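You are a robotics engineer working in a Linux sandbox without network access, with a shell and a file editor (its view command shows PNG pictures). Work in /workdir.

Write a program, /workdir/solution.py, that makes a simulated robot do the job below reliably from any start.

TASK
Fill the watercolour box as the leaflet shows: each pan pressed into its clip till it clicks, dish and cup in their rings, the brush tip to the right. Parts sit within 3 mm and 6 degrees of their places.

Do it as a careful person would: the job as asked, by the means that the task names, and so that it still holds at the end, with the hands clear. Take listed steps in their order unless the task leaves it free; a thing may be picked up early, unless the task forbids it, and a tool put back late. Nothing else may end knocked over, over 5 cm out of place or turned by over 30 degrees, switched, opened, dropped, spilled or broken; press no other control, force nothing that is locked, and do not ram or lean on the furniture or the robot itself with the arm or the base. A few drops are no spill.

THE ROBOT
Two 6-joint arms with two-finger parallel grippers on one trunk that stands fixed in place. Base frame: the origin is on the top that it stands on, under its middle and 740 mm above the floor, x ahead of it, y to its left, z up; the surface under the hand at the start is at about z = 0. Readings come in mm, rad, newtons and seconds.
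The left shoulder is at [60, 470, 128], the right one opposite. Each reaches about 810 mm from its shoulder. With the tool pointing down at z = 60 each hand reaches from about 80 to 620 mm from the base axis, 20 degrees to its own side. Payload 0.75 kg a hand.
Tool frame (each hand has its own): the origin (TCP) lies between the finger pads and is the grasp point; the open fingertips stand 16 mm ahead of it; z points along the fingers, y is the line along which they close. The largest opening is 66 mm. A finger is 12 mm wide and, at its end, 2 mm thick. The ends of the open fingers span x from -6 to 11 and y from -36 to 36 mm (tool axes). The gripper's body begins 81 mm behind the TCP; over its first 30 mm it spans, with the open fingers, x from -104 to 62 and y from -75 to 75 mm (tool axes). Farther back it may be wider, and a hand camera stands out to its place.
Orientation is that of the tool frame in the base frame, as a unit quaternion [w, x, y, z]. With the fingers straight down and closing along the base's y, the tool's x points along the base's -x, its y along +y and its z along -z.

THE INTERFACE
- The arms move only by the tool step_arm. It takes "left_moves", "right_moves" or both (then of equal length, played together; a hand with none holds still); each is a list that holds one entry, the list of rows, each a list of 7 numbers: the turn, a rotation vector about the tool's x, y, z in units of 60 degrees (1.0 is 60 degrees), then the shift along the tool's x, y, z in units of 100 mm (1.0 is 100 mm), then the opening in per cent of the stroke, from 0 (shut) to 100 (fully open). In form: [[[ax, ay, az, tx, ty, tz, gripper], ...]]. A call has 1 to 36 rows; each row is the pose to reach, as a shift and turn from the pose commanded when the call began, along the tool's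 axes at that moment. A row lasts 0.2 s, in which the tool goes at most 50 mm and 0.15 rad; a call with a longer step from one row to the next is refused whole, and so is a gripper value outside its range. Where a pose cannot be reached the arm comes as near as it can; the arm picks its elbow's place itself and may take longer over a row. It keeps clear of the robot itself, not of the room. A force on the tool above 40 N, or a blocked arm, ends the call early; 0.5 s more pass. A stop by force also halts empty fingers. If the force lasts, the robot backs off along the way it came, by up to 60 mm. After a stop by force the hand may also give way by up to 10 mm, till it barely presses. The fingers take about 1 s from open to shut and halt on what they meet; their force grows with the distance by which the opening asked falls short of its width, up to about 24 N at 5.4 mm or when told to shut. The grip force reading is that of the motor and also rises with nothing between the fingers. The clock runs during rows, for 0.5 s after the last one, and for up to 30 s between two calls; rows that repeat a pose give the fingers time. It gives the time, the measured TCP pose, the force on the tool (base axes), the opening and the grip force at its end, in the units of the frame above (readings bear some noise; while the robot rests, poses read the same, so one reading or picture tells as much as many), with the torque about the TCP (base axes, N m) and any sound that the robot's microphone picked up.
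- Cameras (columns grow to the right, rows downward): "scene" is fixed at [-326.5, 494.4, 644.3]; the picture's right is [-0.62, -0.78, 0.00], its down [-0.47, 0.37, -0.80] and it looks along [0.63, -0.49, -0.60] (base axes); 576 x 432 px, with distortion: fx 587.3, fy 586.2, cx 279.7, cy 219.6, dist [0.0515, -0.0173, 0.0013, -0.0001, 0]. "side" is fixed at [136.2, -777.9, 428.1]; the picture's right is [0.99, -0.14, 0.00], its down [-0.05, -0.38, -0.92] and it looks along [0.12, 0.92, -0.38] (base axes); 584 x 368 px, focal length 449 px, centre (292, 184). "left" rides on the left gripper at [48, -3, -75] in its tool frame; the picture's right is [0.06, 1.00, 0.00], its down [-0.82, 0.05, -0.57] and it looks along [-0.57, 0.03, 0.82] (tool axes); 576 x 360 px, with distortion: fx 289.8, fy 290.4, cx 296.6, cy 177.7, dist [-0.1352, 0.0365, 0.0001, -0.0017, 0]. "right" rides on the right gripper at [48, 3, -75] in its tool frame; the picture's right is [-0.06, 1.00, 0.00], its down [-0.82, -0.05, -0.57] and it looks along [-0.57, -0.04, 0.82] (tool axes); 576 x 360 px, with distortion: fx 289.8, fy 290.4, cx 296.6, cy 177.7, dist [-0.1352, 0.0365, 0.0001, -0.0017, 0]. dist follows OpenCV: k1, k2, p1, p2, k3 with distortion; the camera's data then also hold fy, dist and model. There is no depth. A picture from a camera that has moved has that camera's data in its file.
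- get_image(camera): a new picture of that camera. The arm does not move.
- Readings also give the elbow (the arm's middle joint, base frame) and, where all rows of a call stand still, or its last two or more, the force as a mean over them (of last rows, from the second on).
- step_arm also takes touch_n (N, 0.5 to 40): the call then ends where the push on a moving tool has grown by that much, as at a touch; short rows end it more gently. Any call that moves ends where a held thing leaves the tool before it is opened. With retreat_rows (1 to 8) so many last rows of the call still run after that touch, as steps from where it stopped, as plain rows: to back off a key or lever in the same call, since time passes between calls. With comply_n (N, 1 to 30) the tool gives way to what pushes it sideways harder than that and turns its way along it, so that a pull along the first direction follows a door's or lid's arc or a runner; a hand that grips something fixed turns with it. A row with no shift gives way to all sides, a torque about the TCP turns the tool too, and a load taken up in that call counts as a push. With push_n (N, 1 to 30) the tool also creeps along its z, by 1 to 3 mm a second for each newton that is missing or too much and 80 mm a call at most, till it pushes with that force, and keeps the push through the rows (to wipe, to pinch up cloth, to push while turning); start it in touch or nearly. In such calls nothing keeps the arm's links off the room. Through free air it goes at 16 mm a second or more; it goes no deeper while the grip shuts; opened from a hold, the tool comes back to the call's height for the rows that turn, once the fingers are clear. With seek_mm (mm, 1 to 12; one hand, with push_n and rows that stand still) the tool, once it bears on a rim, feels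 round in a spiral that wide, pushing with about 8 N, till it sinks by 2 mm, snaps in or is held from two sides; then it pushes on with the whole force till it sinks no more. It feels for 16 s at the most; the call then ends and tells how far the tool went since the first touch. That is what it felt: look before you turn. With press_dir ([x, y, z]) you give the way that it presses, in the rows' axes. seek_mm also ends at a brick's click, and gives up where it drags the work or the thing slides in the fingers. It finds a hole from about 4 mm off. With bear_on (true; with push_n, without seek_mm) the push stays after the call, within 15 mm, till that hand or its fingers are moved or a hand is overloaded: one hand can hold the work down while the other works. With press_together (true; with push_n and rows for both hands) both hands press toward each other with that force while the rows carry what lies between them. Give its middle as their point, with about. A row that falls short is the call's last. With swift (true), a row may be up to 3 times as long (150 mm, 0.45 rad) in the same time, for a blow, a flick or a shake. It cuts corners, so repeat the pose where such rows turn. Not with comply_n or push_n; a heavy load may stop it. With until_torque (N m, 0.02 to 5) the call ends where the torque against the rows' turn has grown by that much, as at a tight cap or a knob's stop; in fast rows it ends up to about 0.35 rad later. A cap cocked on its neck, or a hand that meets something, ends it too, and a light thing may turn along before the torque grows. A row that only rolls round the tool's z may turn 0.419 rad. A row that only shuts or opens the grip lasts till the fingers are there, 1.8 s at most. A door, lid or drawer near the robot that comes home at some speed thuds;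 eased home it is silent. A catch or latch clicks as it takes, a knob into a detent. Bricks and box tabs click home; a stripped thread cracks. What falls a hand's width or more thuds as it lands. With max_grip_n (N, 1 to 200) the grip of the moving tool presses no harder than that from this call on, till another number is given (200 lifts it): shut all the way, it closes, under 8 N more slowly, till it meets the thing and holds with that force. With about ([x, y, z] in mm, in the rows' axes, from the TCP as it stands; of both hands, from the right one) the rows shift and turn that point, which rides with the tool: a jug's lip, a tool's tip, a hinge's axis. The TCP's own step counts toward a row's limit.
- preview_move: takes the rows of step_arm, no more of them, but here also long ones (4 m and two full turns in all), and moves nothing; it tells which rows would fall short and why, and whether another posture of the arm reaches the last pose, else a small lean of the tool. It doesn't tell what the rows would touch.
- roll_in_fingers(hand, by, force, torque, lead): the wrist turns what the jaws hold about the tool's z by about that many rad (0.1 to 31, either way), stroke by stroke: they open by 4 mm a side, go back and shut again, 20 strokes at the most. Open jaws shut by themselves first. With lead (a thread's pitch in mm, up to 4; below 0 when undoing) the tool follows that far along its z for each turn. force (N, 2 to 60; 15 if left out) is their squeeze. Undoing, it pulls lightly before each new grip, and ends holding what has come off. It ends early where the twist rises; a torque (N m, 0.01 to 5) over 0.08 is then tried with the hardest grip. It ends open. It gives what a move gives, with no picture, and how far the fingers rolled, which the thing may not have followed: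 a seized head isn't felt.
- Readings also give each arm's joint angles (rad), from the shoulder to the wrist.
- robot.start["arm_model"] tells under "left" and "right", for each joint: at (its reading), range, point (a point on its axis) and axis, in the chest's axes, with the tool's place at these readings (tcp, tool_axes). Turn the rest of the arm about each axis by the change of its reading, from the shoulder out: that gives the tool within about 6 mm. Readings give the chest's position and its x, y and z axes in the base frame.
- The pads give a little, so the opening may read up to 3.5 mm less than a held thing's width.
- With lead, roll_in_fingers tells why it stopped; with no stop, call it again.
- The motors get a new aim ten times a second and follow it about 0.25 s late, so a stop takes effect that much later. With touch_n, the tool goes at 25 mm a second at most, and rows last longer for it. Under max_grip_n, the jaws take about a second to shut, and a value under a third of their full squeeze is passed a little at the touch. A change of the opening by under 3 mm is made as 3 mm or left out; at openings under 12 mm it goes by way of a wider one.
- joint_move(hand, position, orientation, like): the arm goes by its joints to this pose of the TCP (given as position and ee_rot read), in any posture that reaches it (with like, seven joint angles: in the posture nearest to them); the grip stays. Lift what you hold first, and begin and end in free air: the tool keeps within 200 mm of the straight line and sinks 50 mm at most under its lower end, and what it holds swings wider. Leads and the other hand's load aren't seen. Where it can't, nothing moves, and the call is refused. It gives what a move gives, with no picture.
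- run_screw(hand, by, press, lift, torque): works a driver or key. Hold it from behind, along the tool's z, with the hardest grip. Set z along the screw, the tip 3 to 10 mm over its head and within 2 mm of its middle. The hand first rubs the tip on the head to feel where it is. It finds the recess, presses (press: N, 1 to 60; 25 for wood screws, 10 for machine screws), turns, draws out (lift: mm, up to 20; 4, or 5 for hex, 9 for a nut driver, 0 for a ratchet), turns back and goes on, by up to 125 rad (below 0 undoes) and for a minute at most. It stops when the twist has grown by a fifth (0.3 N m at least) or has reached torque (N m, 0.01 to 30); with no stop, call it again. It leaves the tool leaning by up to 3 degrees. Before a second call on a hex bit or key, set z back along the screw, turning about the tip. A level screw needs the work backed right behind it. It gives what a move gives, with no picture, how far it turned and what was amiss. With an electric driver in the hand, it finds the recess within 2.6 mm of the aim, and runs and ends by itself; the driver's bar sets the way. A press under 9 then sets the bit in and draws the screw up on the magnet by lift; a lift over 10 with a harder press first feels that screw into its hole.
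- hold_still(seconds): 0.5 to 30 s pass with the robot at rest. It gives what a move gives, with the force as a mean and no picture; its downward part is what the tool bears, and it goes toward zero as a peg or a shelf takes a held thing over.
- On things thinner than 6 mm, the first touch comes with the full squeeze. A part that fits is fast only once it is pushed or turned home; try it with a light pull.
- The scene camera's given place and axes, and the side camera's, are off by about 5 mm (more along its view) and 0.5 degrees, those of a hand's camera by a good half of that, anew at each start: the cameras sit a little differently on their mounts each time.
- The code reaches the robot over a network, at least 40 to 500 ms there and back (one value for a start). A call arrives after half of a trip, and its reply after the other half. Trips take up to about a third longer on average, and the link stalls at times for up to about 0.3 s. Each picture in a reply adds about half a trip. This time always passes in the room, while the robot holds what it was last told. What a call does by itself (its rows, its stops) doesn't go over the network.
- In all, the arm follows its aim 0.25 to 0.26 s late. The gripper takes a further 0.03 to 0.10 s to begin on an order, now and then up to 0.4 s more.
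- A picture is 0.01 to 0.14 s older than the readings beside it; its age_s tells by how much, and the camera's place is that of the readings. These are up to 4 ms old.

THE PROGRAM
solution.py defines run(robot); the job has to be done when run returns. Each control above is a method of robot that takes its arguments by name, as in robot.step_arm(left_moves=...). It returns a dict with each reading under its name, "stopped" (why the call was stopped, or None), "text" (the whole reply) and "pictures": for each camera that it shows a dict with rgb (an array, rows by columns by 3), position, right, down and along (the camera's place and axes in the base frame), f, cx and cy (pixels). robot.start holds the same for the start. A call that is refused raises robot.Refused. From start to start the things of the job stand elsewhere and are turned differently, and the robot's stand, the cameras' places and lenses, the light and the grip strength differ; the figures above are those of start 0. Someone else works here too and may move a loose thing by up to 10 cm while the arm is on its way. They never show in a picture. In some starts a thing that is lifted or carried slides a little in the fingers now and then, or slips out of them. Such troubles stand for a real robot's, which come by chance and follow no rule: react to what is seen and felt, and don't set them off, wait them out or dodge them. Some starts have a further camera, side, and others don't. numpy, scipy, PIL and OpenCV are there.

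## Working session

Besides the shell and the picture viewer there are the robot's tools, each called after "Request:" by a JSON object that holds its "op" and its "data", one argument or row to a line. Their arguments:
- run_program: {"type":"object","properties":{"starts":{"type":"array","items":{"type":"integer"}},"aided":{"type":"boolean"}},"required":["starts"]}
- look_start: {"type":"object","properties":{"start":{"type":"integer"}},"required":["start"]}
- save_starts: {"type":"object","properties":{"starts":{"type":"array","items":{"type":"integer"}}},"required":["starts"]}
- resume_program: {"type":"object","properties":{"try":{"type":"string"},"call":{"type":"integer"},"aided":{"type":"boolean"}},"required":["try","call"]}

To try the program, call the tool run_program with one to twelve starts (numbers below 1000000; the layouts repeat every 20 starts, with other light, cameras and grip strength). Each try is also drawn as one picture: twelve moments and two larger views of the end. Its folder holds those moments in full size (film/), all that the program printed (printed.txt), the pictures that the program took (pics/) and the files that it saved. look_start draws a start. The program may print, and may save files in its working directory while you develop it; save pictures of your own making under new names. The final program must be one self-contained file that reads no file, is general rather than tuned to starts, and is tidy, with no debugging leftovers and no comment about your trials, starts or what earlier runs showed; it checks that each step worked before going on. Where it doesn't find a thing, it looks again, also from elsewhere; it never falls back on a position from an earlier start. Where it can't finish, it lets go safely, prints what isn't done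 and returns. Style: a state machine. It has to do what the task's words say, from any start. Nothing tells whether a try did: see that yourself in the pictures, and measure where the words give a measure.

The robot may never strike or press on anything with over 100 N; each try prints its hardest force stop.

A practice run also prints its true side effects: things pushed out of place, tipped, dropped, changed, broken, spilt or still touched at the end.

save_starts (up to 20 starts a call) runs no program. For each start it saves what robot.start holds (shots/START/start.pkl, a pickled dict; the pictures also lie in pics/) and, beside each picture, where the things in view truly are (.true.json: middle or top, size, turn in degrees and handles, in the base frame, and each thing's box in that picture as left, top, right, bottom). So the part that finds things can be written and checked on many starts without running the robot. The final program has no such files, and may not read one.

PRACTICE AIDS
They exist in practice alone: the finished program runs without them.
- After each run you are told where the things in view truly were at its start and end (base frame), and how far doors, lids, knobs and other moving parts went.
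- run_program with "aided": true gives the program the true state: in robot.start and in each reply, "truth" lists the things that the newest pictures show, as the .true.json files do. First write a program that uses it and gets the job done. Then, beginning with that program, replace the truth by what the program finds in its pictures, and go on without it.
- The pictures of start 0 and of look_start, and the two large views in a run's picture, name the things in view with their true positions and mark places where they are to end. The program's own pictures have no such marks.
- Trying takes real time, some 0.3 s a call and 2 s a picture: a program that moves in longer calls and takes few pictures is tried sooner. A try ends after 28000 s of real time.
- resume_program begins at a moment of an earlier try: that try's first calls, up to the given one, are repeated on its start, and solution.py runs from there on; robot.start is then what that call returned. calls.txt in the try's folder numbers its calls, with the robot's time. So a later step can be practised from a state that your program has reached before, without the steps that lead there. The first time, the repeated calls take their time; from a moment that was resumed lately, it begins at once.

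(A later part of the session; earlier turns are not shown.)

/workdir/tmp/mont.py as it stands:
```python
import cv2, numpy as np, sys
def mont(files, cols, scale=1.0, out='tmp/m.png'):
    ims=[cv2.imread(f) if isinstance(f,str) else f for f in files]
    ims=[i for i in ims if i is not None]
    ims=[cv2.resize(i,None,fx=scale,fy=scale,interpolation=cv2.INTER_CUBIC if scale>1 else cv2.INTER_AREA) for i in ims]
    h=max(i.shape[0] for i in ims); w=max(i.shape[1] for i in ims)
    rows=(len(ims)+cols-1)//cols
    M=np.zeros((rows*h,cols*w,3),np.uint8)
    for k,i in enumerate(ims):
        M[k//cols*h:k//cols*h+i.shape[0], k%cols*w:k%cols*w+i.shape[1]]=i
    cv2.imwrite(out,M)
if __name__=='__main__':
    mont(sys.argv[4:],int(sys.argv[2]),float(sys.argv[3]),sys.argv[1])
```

View /workdir/tmp/a.png

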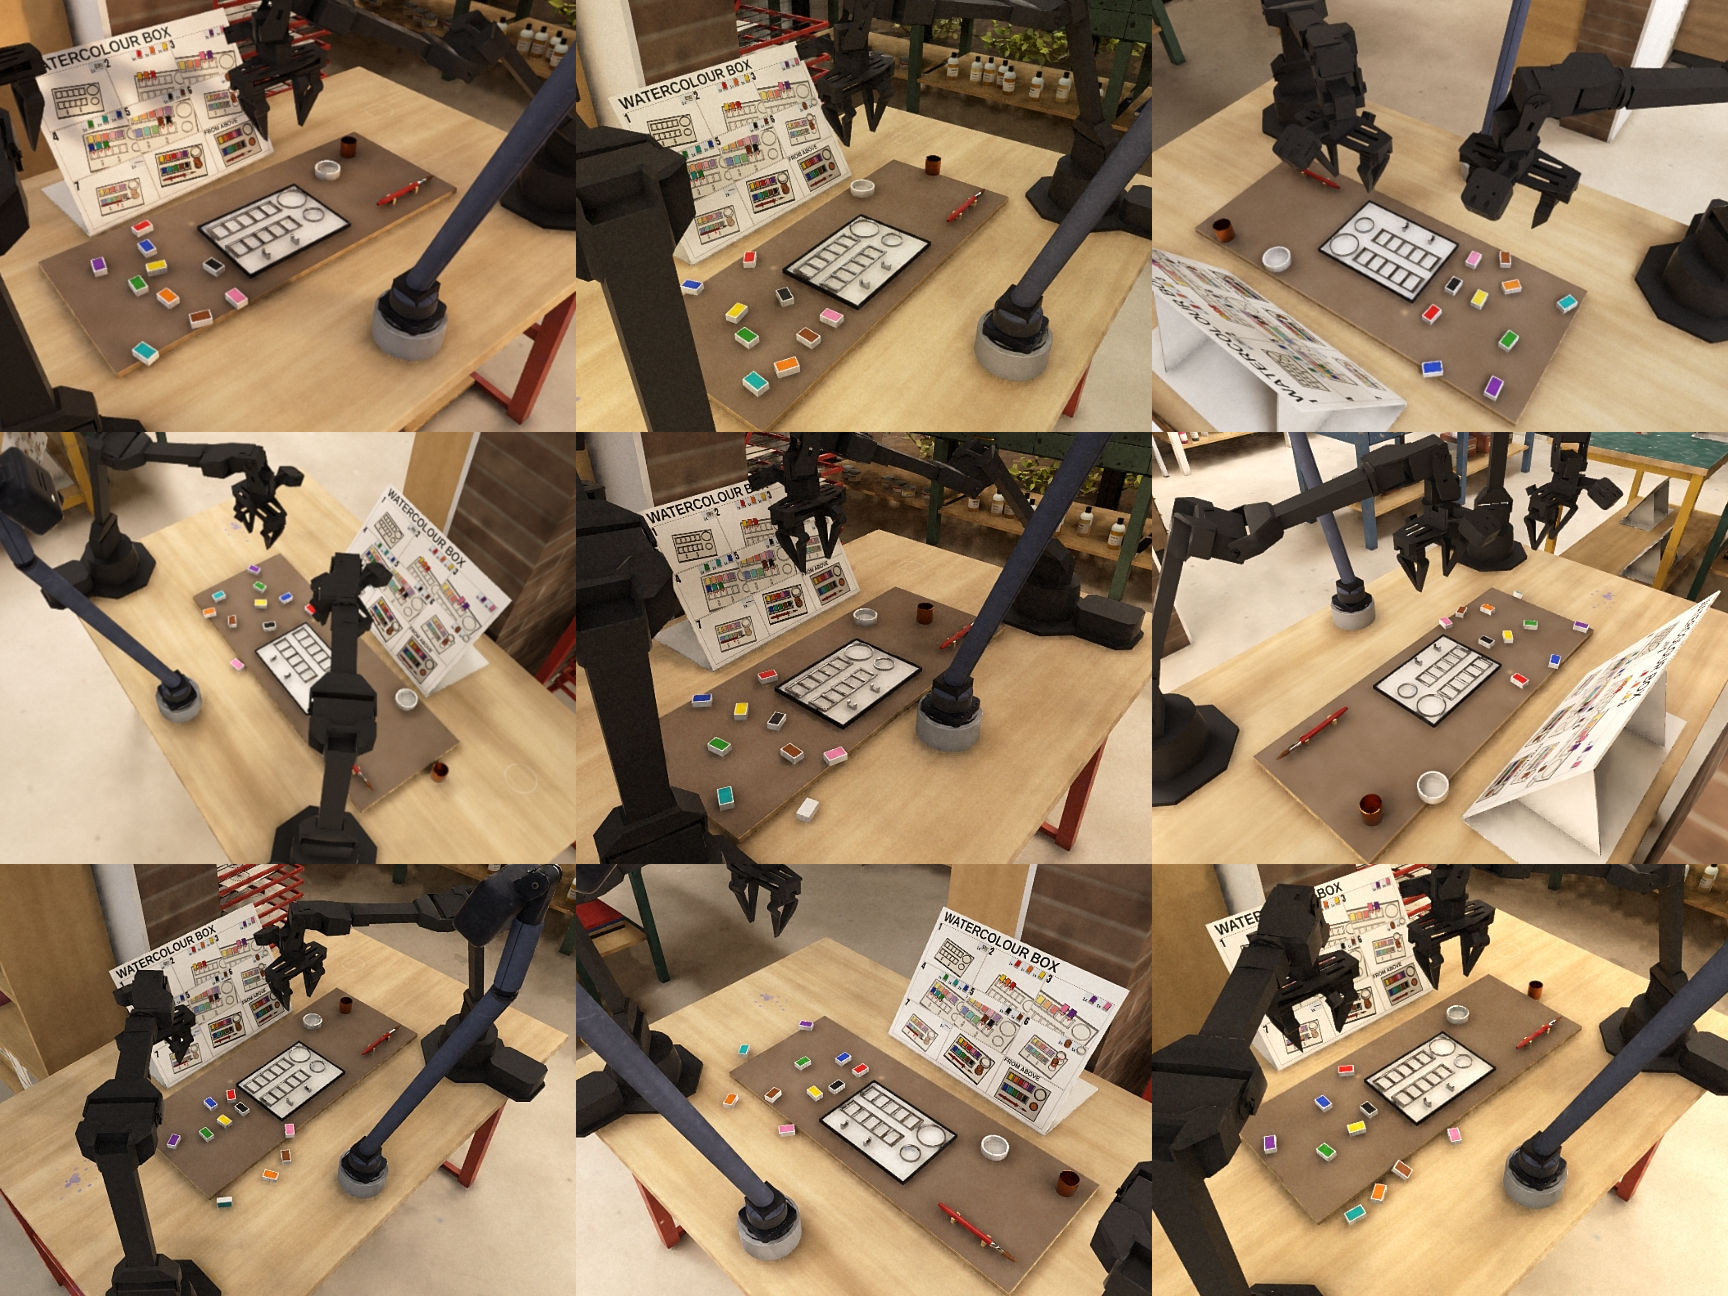

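View /workdir/tmp/b.png

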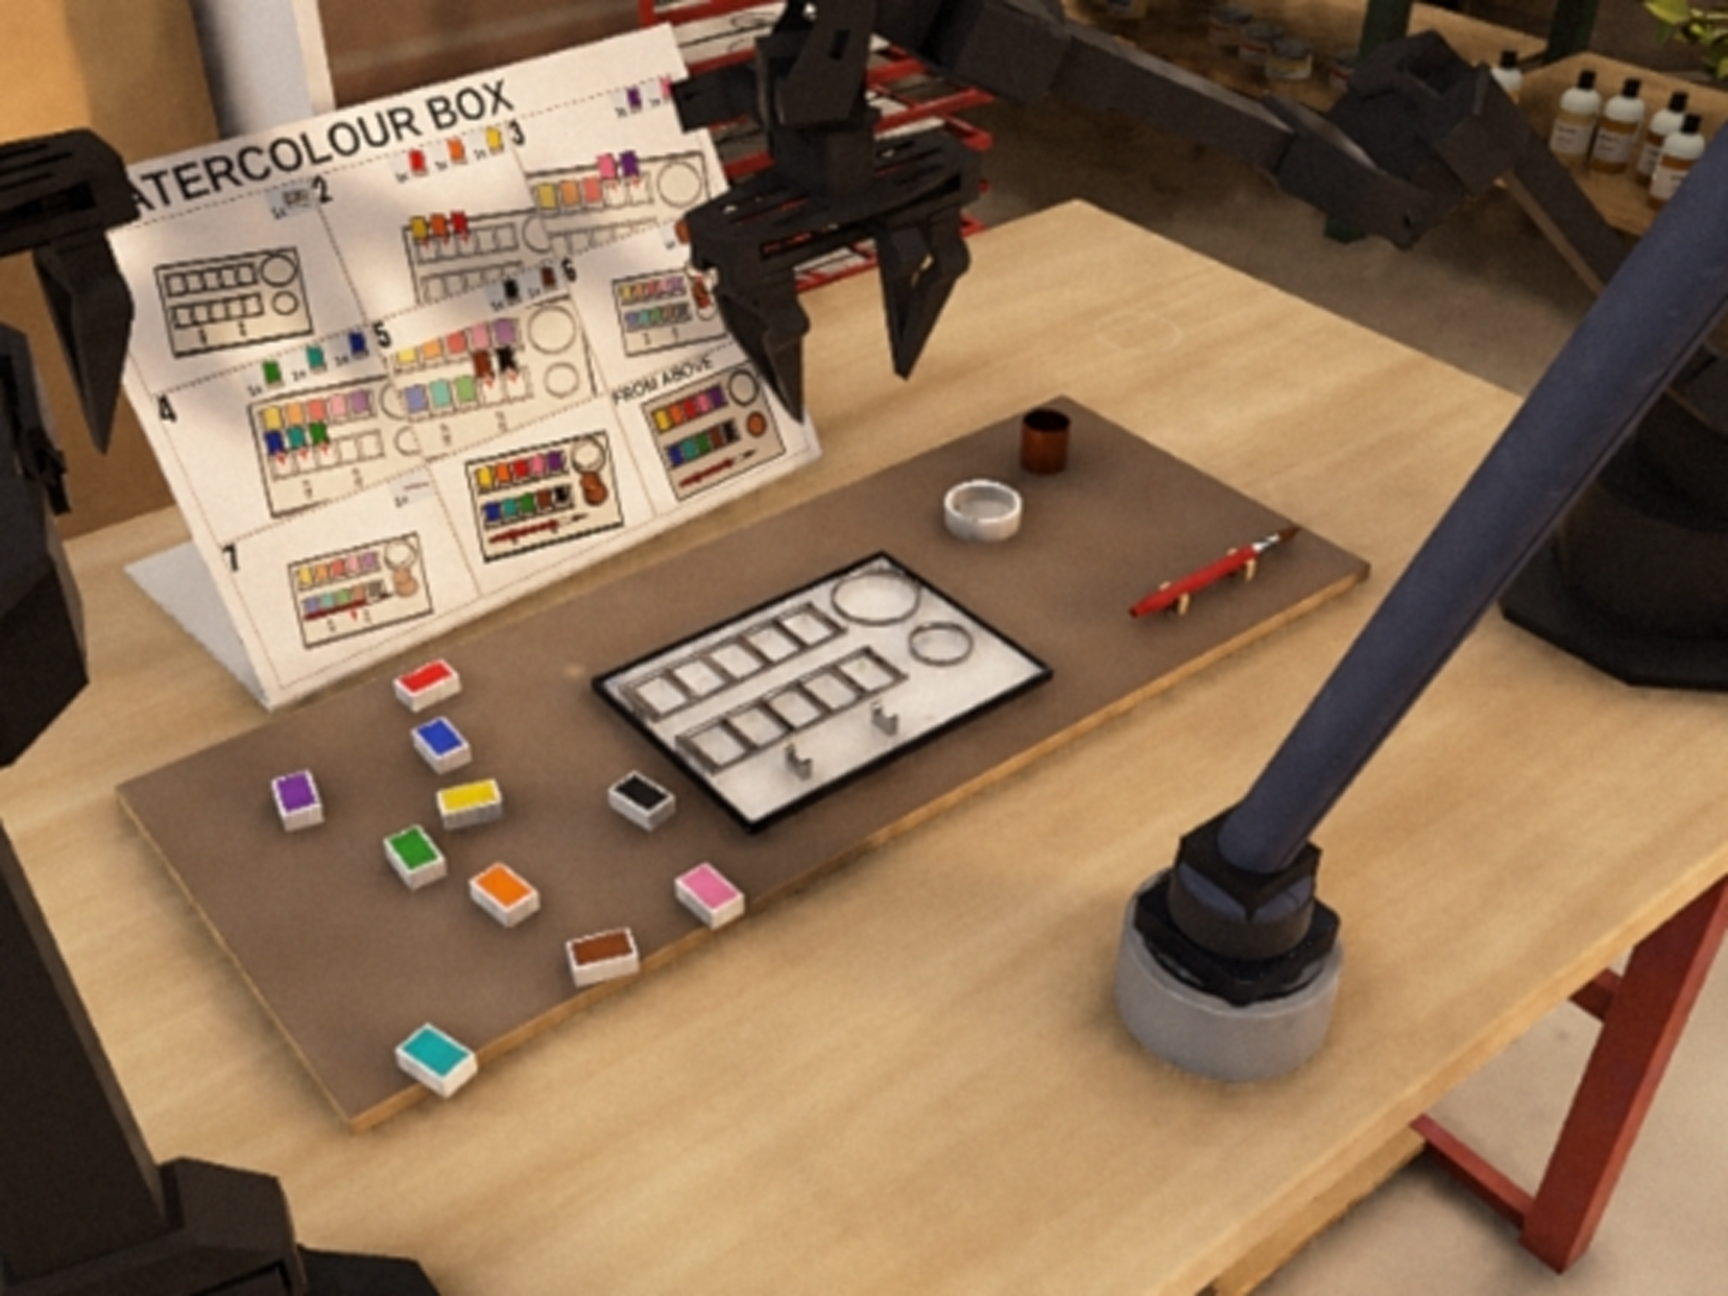

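```bash
cd /workdir; python3 tmp/mont.py tmp/a.png 3 1 shots/{9,10,11,12,13,14,15,16,17,18,19}/pics/000_scene.png
python3 - <<'E'
import json,pickle,numpy as np
names='yellow orange red pink violet blue teal green brown black'.split()
for s in range(20):
    d=pickle.load(open(f'shots/{s}/start.pkl','rb'))
    T={}
    for c in d['pictures']:
        for t in json.load(open(f'shots/{s}/pics/000_{c}.true.json'))['things']:
            T[(t['name'],tuple(t['centre']))]=t
    P=[t for k,t in T.items() if k[0]=='paint pan']
    print(s)
    for n,t in zip(names,P):
        if t['tilt'] or t['foot_top_z']!=[12,24]: print('   ',n,t['centre'],t['yaw'],t['tilt'],t['foot_top_z'])
    for k,t in T.items():
        if k[0] in('copper water cup','porcelain mixing dish') and (t['tilt'] or t['foot_top_z'][0]!=12): print('   ',t)
E
```

```text
0
1
2
3
    pink [164.0, 13.0, 6.0] 13.0 0 [0.0, 12.0]
    {'name': 'copper water cup', 'centre': [368.0, -468.0, 17.0], 'size': [33.0, 33.0, 34.0], 'yaw': 145.0, 'tilt': 0, 'foot_top_z': [0.0, 34.0], 'box': [248, 176, 262, 189]}
4
    orange [50.0, 266.0, 6.0] -164.0 180 [0.0, 12.0]
5
    teal [252.0, 319.0, 13.0] -152.0 30 [-1.0, 27.0]
6
    orange [134.0, 134.0, 6.0] -62.0 0 [0.0, 12.0]
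    teal [152.0, 244.0, 10.0] 141.0 90 [0.0, 19.0]
    brown [146.0, 77.0, 6.0] 52.0 0 [0.0, 12.0]
7
    orange [135.0, 292.0, 6.0] 119.0 0 [0.0, 12.0]
    pink [162.0, 150.0, 6.0] 55.0 0 [0.0, 12.0]
    teal [249.0, 397.0, 6.0] 129.0 0 [0.0, 12.0]
8
    orange [158.0, 205.0, 6.0] 35.0 0 [0.0, 12.0]
    pink [158.0, 30.0, 6.0] -121.0 0 [0.0, 12.0]
    teal [153.0, 257.0, 6.0] -10.0 0 [0.0, 12.0]
    brown [164.0, 149.0, 11.0] 111.0 26 [0.0, 23.0]
    {'name': 'copper water cup', 'centre': [332.0, -411.0, 17.0], 'size': [33.0, 33.0, 34.0], 'yaw': 143.0, 'tilt': 0, 'foot_top_z': [0.0, 34.0], 'box': [168, 299, 198, 339]}
9
    orange [160.0, 212.0, 6.0] 121.0 0 [0.0, 12.0]
    teal [144.0, 278.0, 6.0] -86.0 0 [0.0, 12.0]
10
    pink [129.0, 109.0, 6.0] 46.0 0 [0.0, 12.0]
    teal [129.0, 240.0, 6.0] -170.0 0 [0.0, 12.0]
    brown [156.0, 194.0, 6.0] 119.0 0 [0.0, 12.0]
11
12
13
    orange [126.0, 207.0, 6.0] -141.0 0 [0.0, 12.0]
    pink [153.0, 50.0, 10.0] 48.0 90 [0.0, 19.0]
    teal [174.0, 290.0, 14.0] -53.0 37 [-1.0, 30.0]
14
    teal [107.0, 252.0, 6.0] -161.0 0 [0.0, 12.0]
    {'name': 'copper water cup', 'centre': [356.0, -433.0, 16.0], 'size': [33.0, 33.0, 34.0], 'yaw': 4.0, 'tilt': 90, 'foot_top_z': [-3.0, 36.0], 'box': [134, 180, 150, 195]}
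15
    violet [339.0, 338.0, 10.0] 92.0 90 [0.0, 19.0]
    teal [225.0, 335.0, 6.0] -172.0 0 [0.0, 12.0]
16
    pink [140.0, 73.0, 6.0] 40.0 0 [0.0, 12.0]
    teal [160.0, 248.0, 6.0] -130.0 0 [0.0, 12.0]
17
    red [424.0, 184.0, 6.0] -175.0 0 [0.0, 12.0]
    violet [360.0, 374.0, 12.0] -133.0 25 [0.0, 24.0]
    teal [111.0, 288.0, 6.0] 46.0 0 [0.0, 12.0]
18
    pink [161.0, 118.0, 6.0] -75.0 0 [0.0, 12.0]
    teal [255.0, 327.0, 11.0] 38.0 24 [0.0, 23.0]
19
    orange [143.0, 177.0, 6.0] -8.0 0 [0.0, 12.0]
    pink [155.0, 69.0, 6.0] 46.0 0 [0.0, 12.0]
```

View /workdir/tmp/a.png

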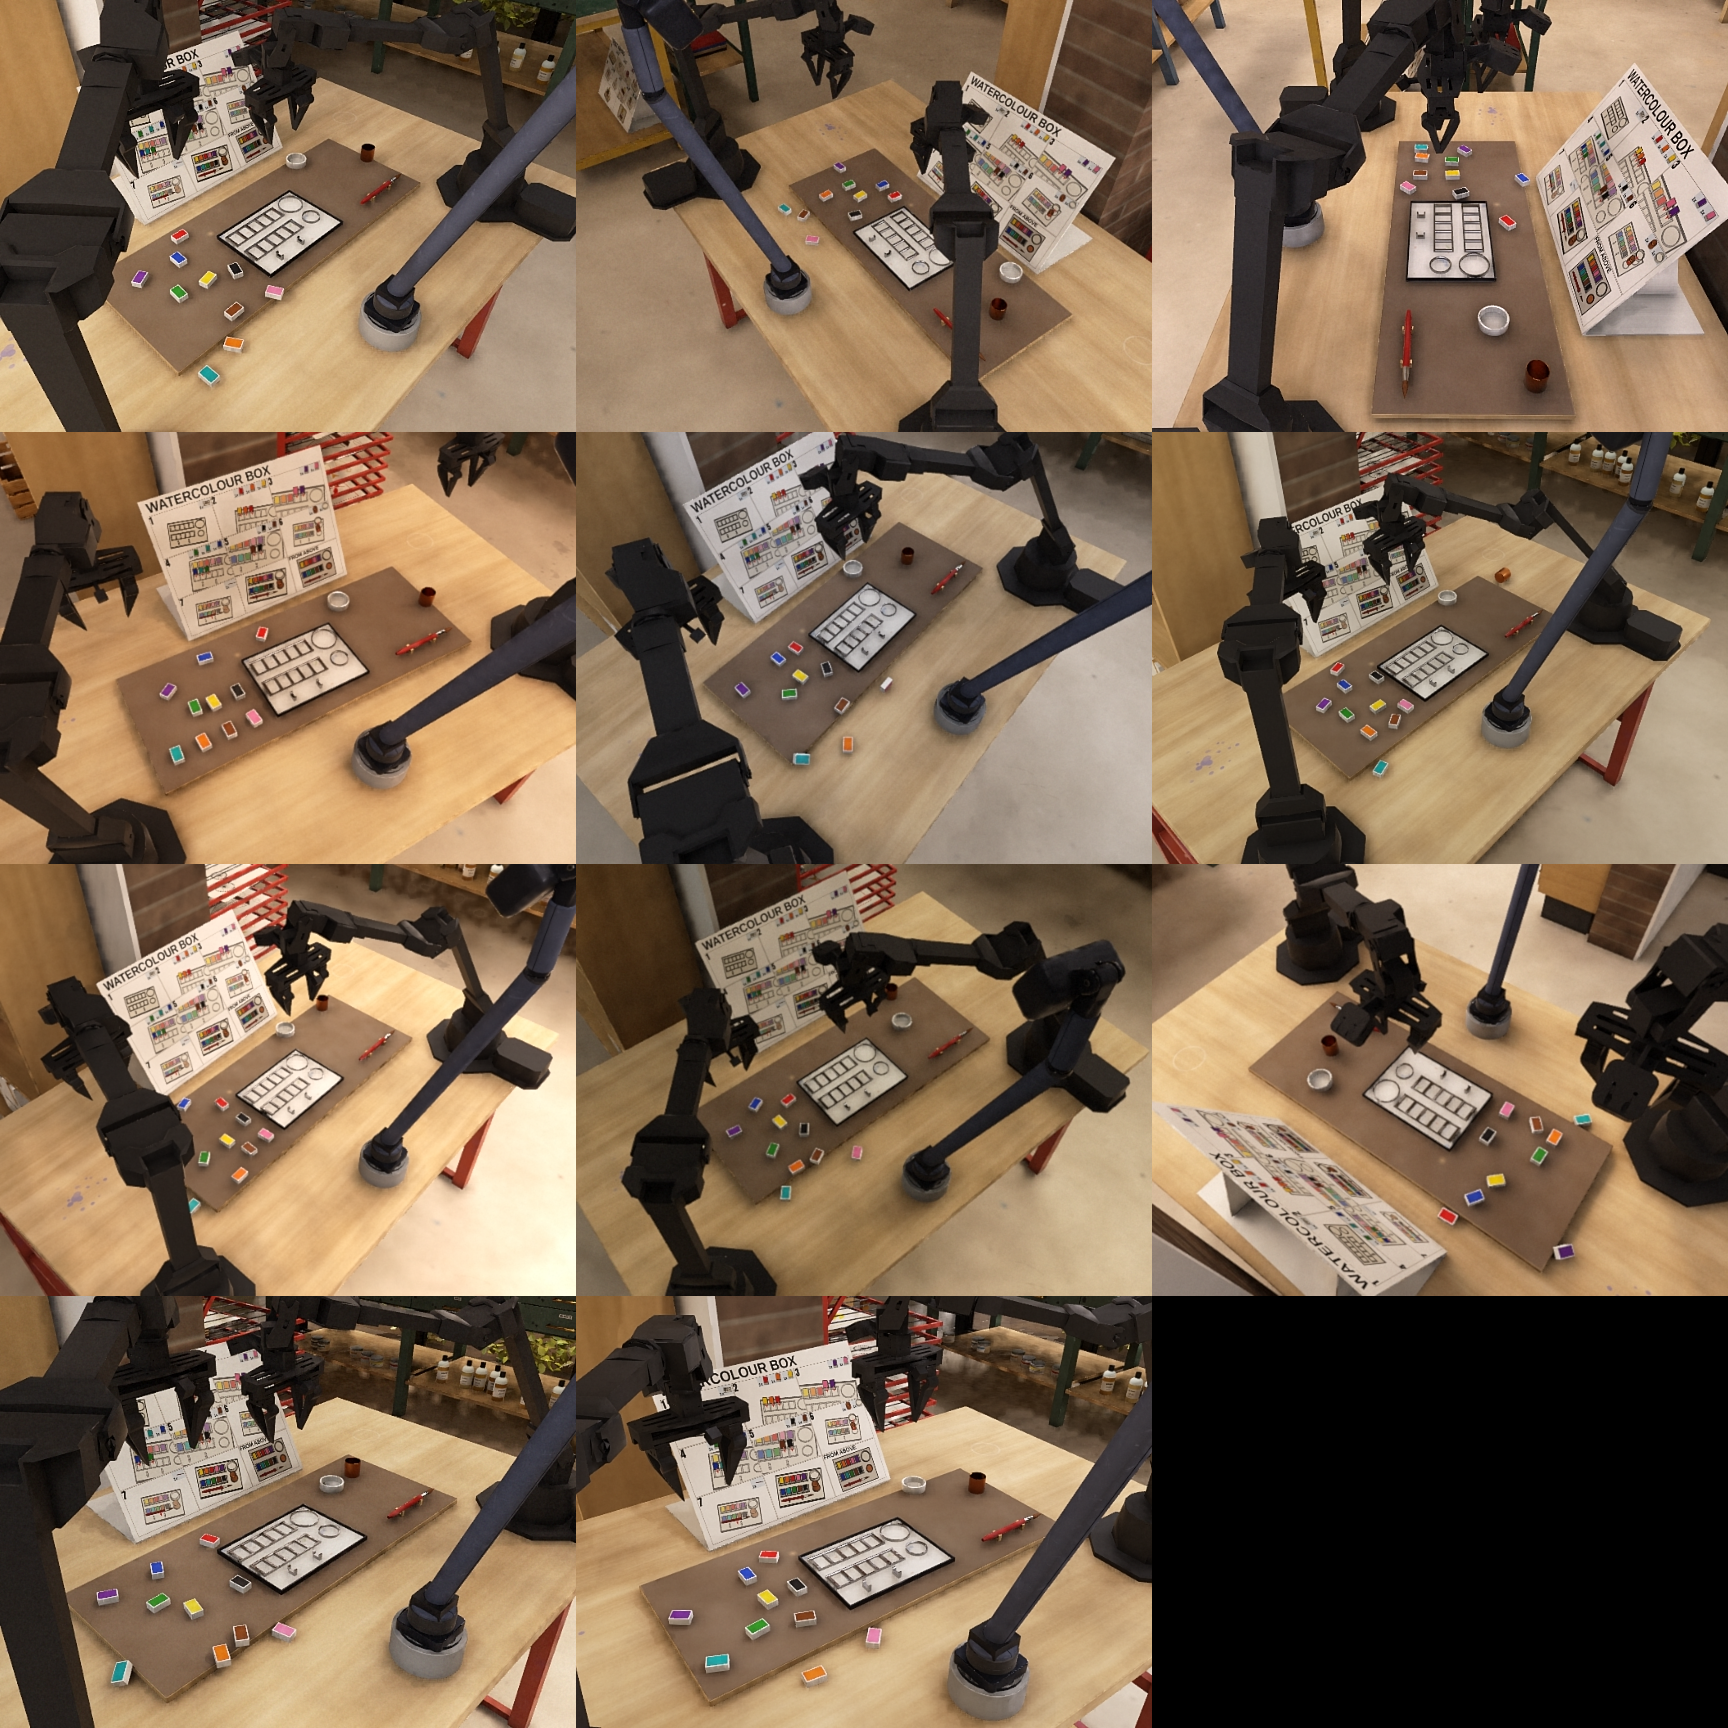

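Request:
{"op": "look_start", "data": {
  "start": 11
}}

```text
clock: 0.0
left_position: [361.4, 208.7, 219.8]
left_ee_rot: [-0.009, 0.003, 1.0, 0.008]
left_force: [0.7, 1.3, 1.0]
left_ft_torque: [0.01, -0.02, -0.01]
left_gripper_width: 66.0
left_grip_force: 0.0
left_joint angles: [0.714, 0.15, 0.0, 1.408, 0.0, 1.607, 0.709]
left_elbow: [138.2, 402.0, 416.0]
right_position: [278.3, -71.9, 262.5]
right_ee_rot: [-0.006, -0.004, 1.0, -0.01]
right_force: [0.6, -0.6, 0.1]
right_ft_torque: [0.03, 0.01, 0.0]
right_gripper_width: 66.0
right_grip_force: 0.1
right_joint angles: [1.068, 0.389, 0.0, 0.913, 0.002, 1.861, 1.059]
right_elbow: [140.8, -322.1, 383.1]
chest position: [-0.2, 0.0, 128.2]
chest axes: [[1.0, 0.0004, 0.0], [-0.0004, 1.0, 0.0], [0.0, 0.0, 1.0]]
pictures: runs/002_start11/pics/000_scene.png, runs/002_start11/pics/000_right.png, runs/002_start11/pics/000_left.png, runs/002_start11/pics/000_side.png
```

```bash
cd /workdir; python3 tmp/mont.py tmp/a.png 3 1 shots/{0,1,2,3,4,5,6,8,9,10,11,13}/pics/000_right.png; python3 tmp/mont.py tmp/b.png 3 1 shots/{0,1,2,3,4,5,6,8,9,10,11,13}/pics/000_left.png; cat shots/0/pics/000_right.true.json | head -c 1500
```

```text
{"time_s": 0.0, "things": [{"name": "porcelain mixing dish", "centre": [367.0, -177.0, 20.0], "size": [49.0, 49.0, 16.0], "yaw": -154.0, "tilt": 0, "foot_top_z": [12.0, 28.0], "box": [121, 111, 171, 151]}, {"name": "copper water cup", "centre": [396.0, -259.0, 29.0], "size": [33.0, 33.0, 34.0], "yaw": -153.0, "tilt": 0, "foot_top_z": [12.0, 46.0], "box": [67, 146, 110, 174]}, {"name": "pocket brush", "centre": [226.0, -246.0, 23.0], "size": [153.0, 10.0, 10.0], "yaw": -90.0, "tilt": 5, "foot_top_z": [18.0, 28.0], "box": [-1, -12, 103, 9]}, {"name": "paint pan", "centre": [323.0, 222.0, 18.0], "size": [19.0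, 30.0, 12.0], "yaw": 162.0, "tilt": 0, "foot_top_z": [12.0, 24.0], "box": [513, 62, 558, 95]}, {"name": "paint pan", "centre": [254.0, 241.0, 18.0], "size": [19.0, 30.0, 12.0], "yaw": 98.0, "tilt": 0, "foot_top_z": [12.0, 24.0], "box": [565, -6, 590, 19]}, {"name": "paint pan", "centre": [427.0, 192.0, 18.0], "size": [19.0, 30.0, 12.0], "yaw": -177.0, "tilt": 0, "foot_top_z": [12.0, 24.0]}, {"name": "paint pan", "centre": [191.0, 162.0, 18.0], "size": [19.0, 30.0, 12.0], "yaw": -88.0, "tilt": 0, "foot_top_z": [12.0, 24.0]}, {"name": "paint pan", "centre": [381.0, 291.0, 18.0], "size": [19.0, 30.0, 12.0], "yaw": 77.0, "tilt": 0, "foot_top_z": [12.0, 24.0], "box": [555, 115, 593, 148]}, {"name": "paint pan", "centre": [375.0, 211.0, 18.0], "size": [19.0, 30.0, 12.0], "yaw": -91.0, "tilt": 0, "foot_top_z": [12.0, 24.0], "box": [492, 111, 524, 143]}, {"name": "paint pan", "cent
```

View /workdir/tmp/a.png

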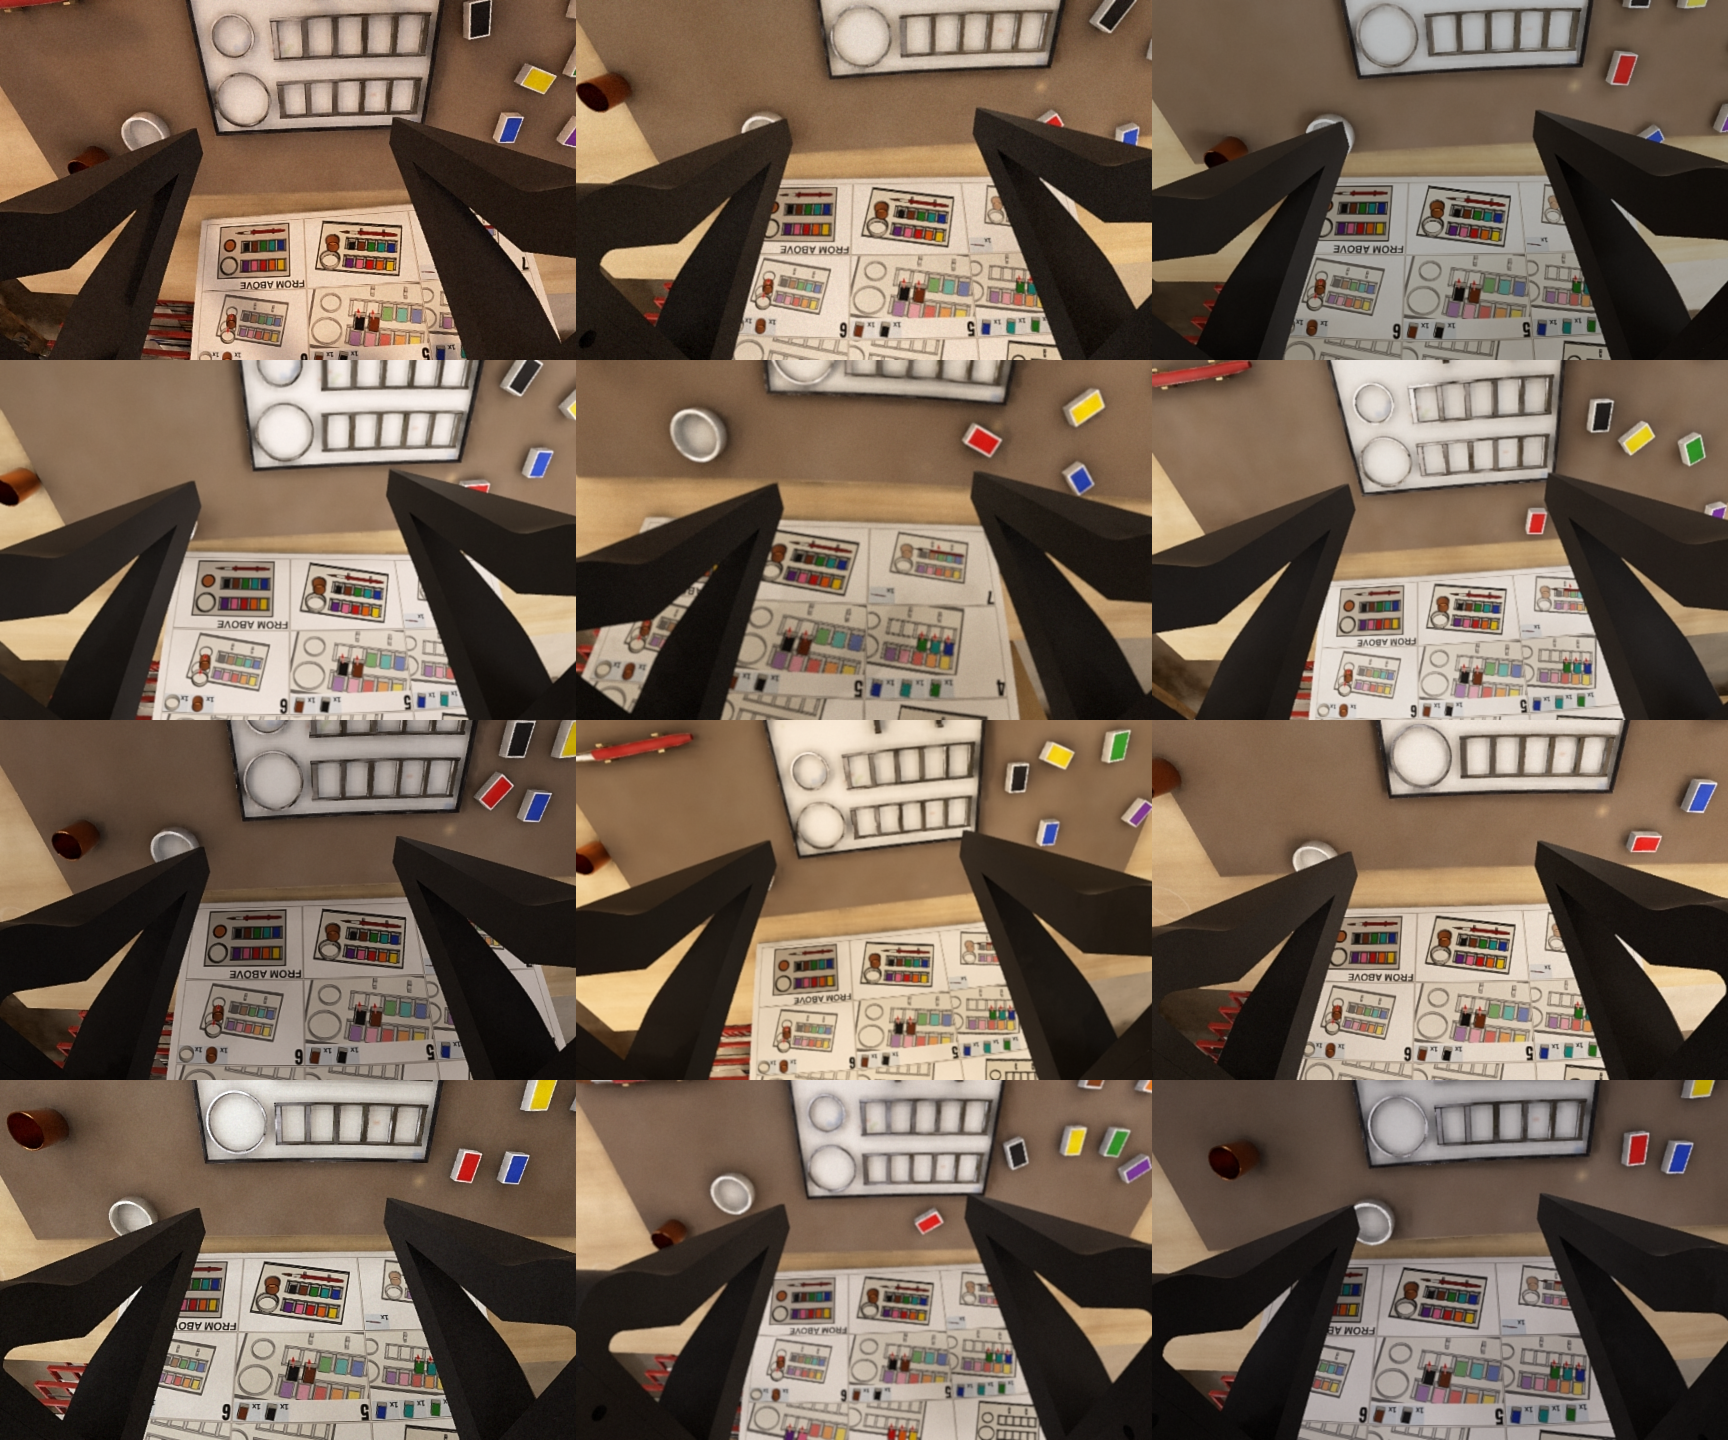

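View /workdir/tmp/b.png

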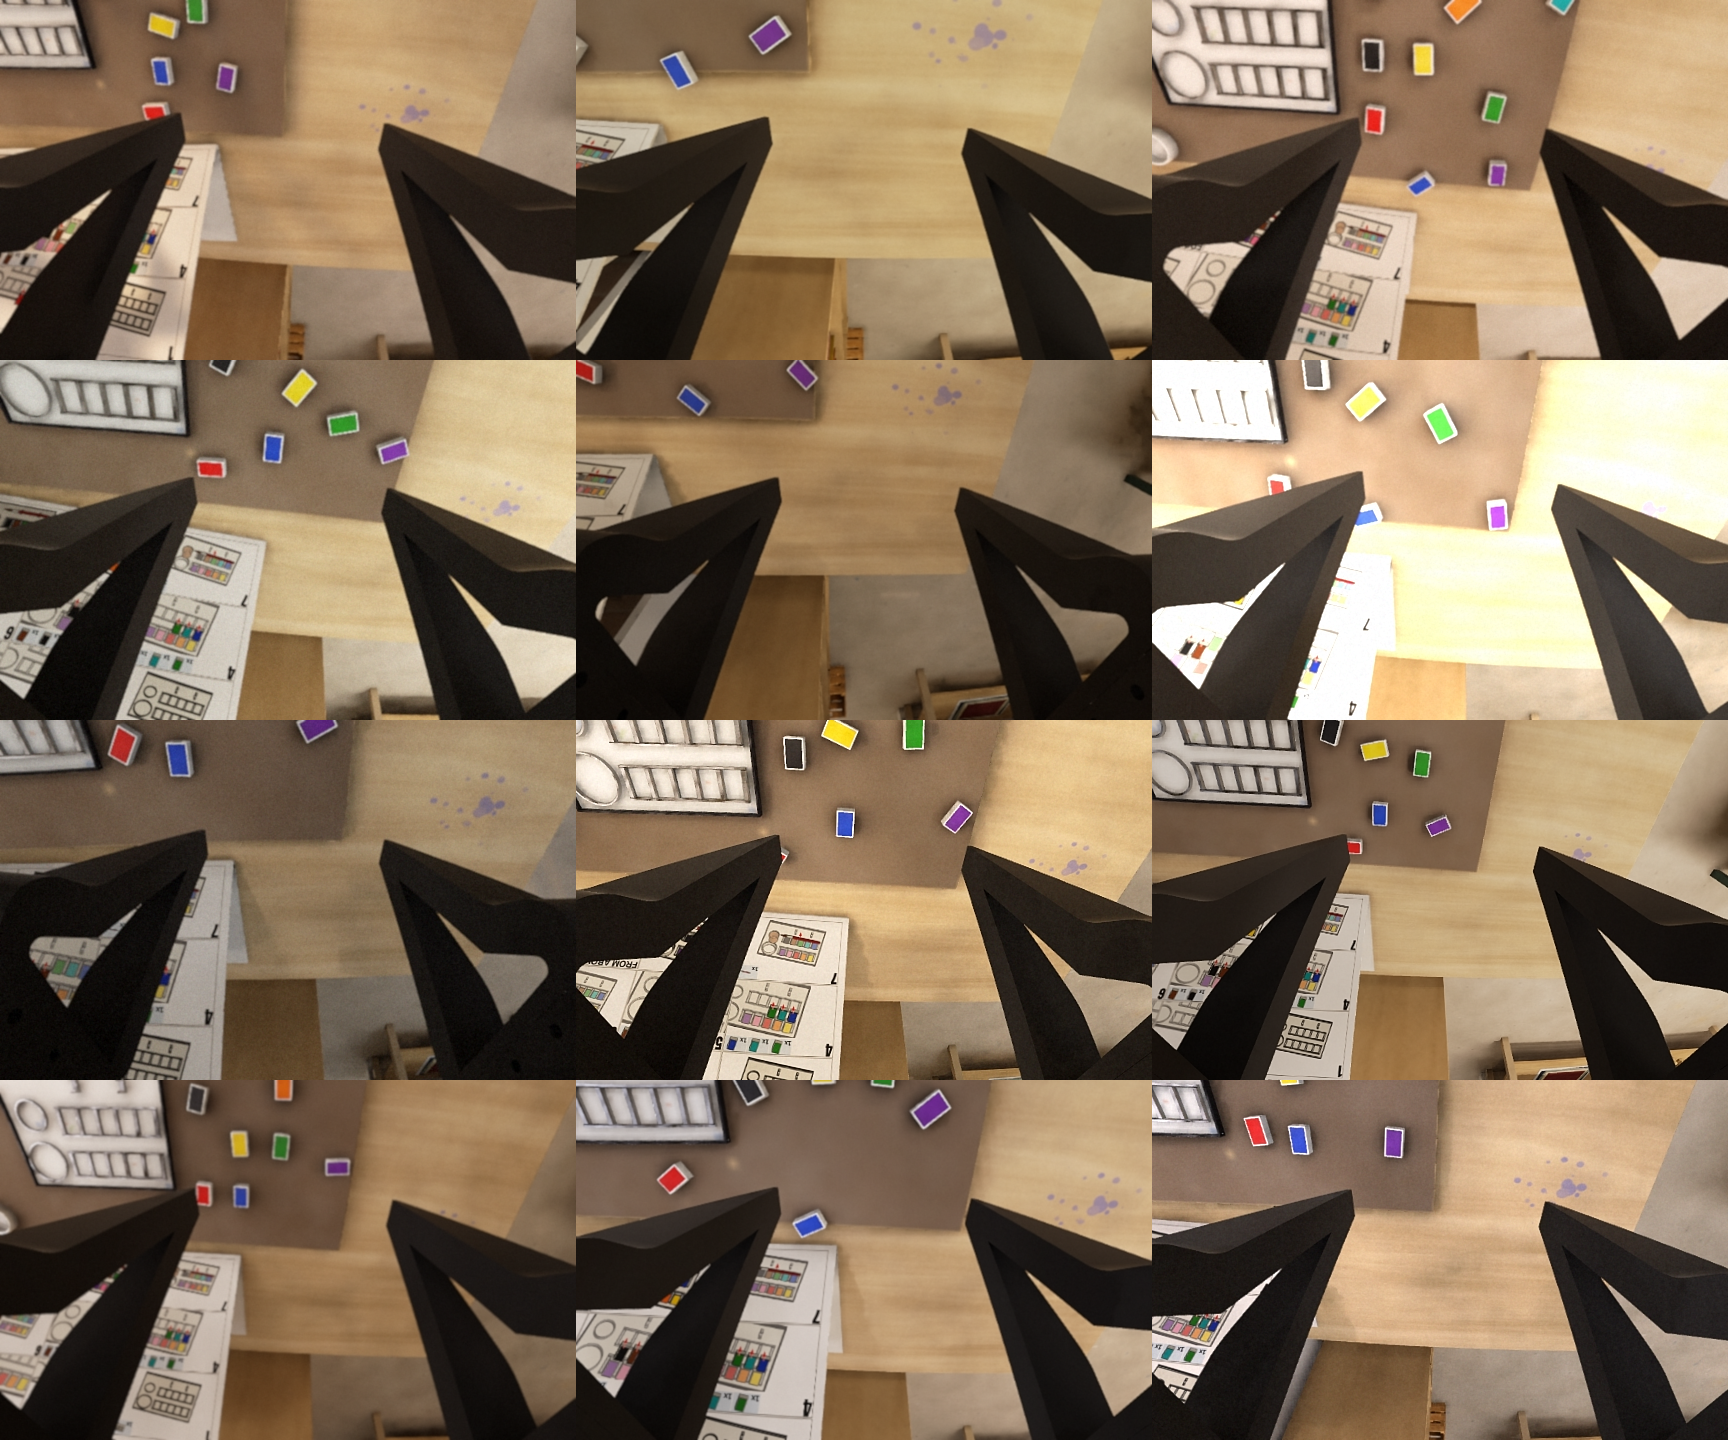

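```bash
cd /workdir; python3 tmp/mont.py tmp/a.png 2 1.6 runs/002_start11/pics/000_{scene,right,left,side}.png; ls runs runs/*; python3 tmp/mont.py tmp/b.png 3 1 shots/{0,1,2,3,4,5,6,7,8,9,10,11}/pics/000_side.png
```

```text
runs:
002_start11

runs/002_start11:
pics
```

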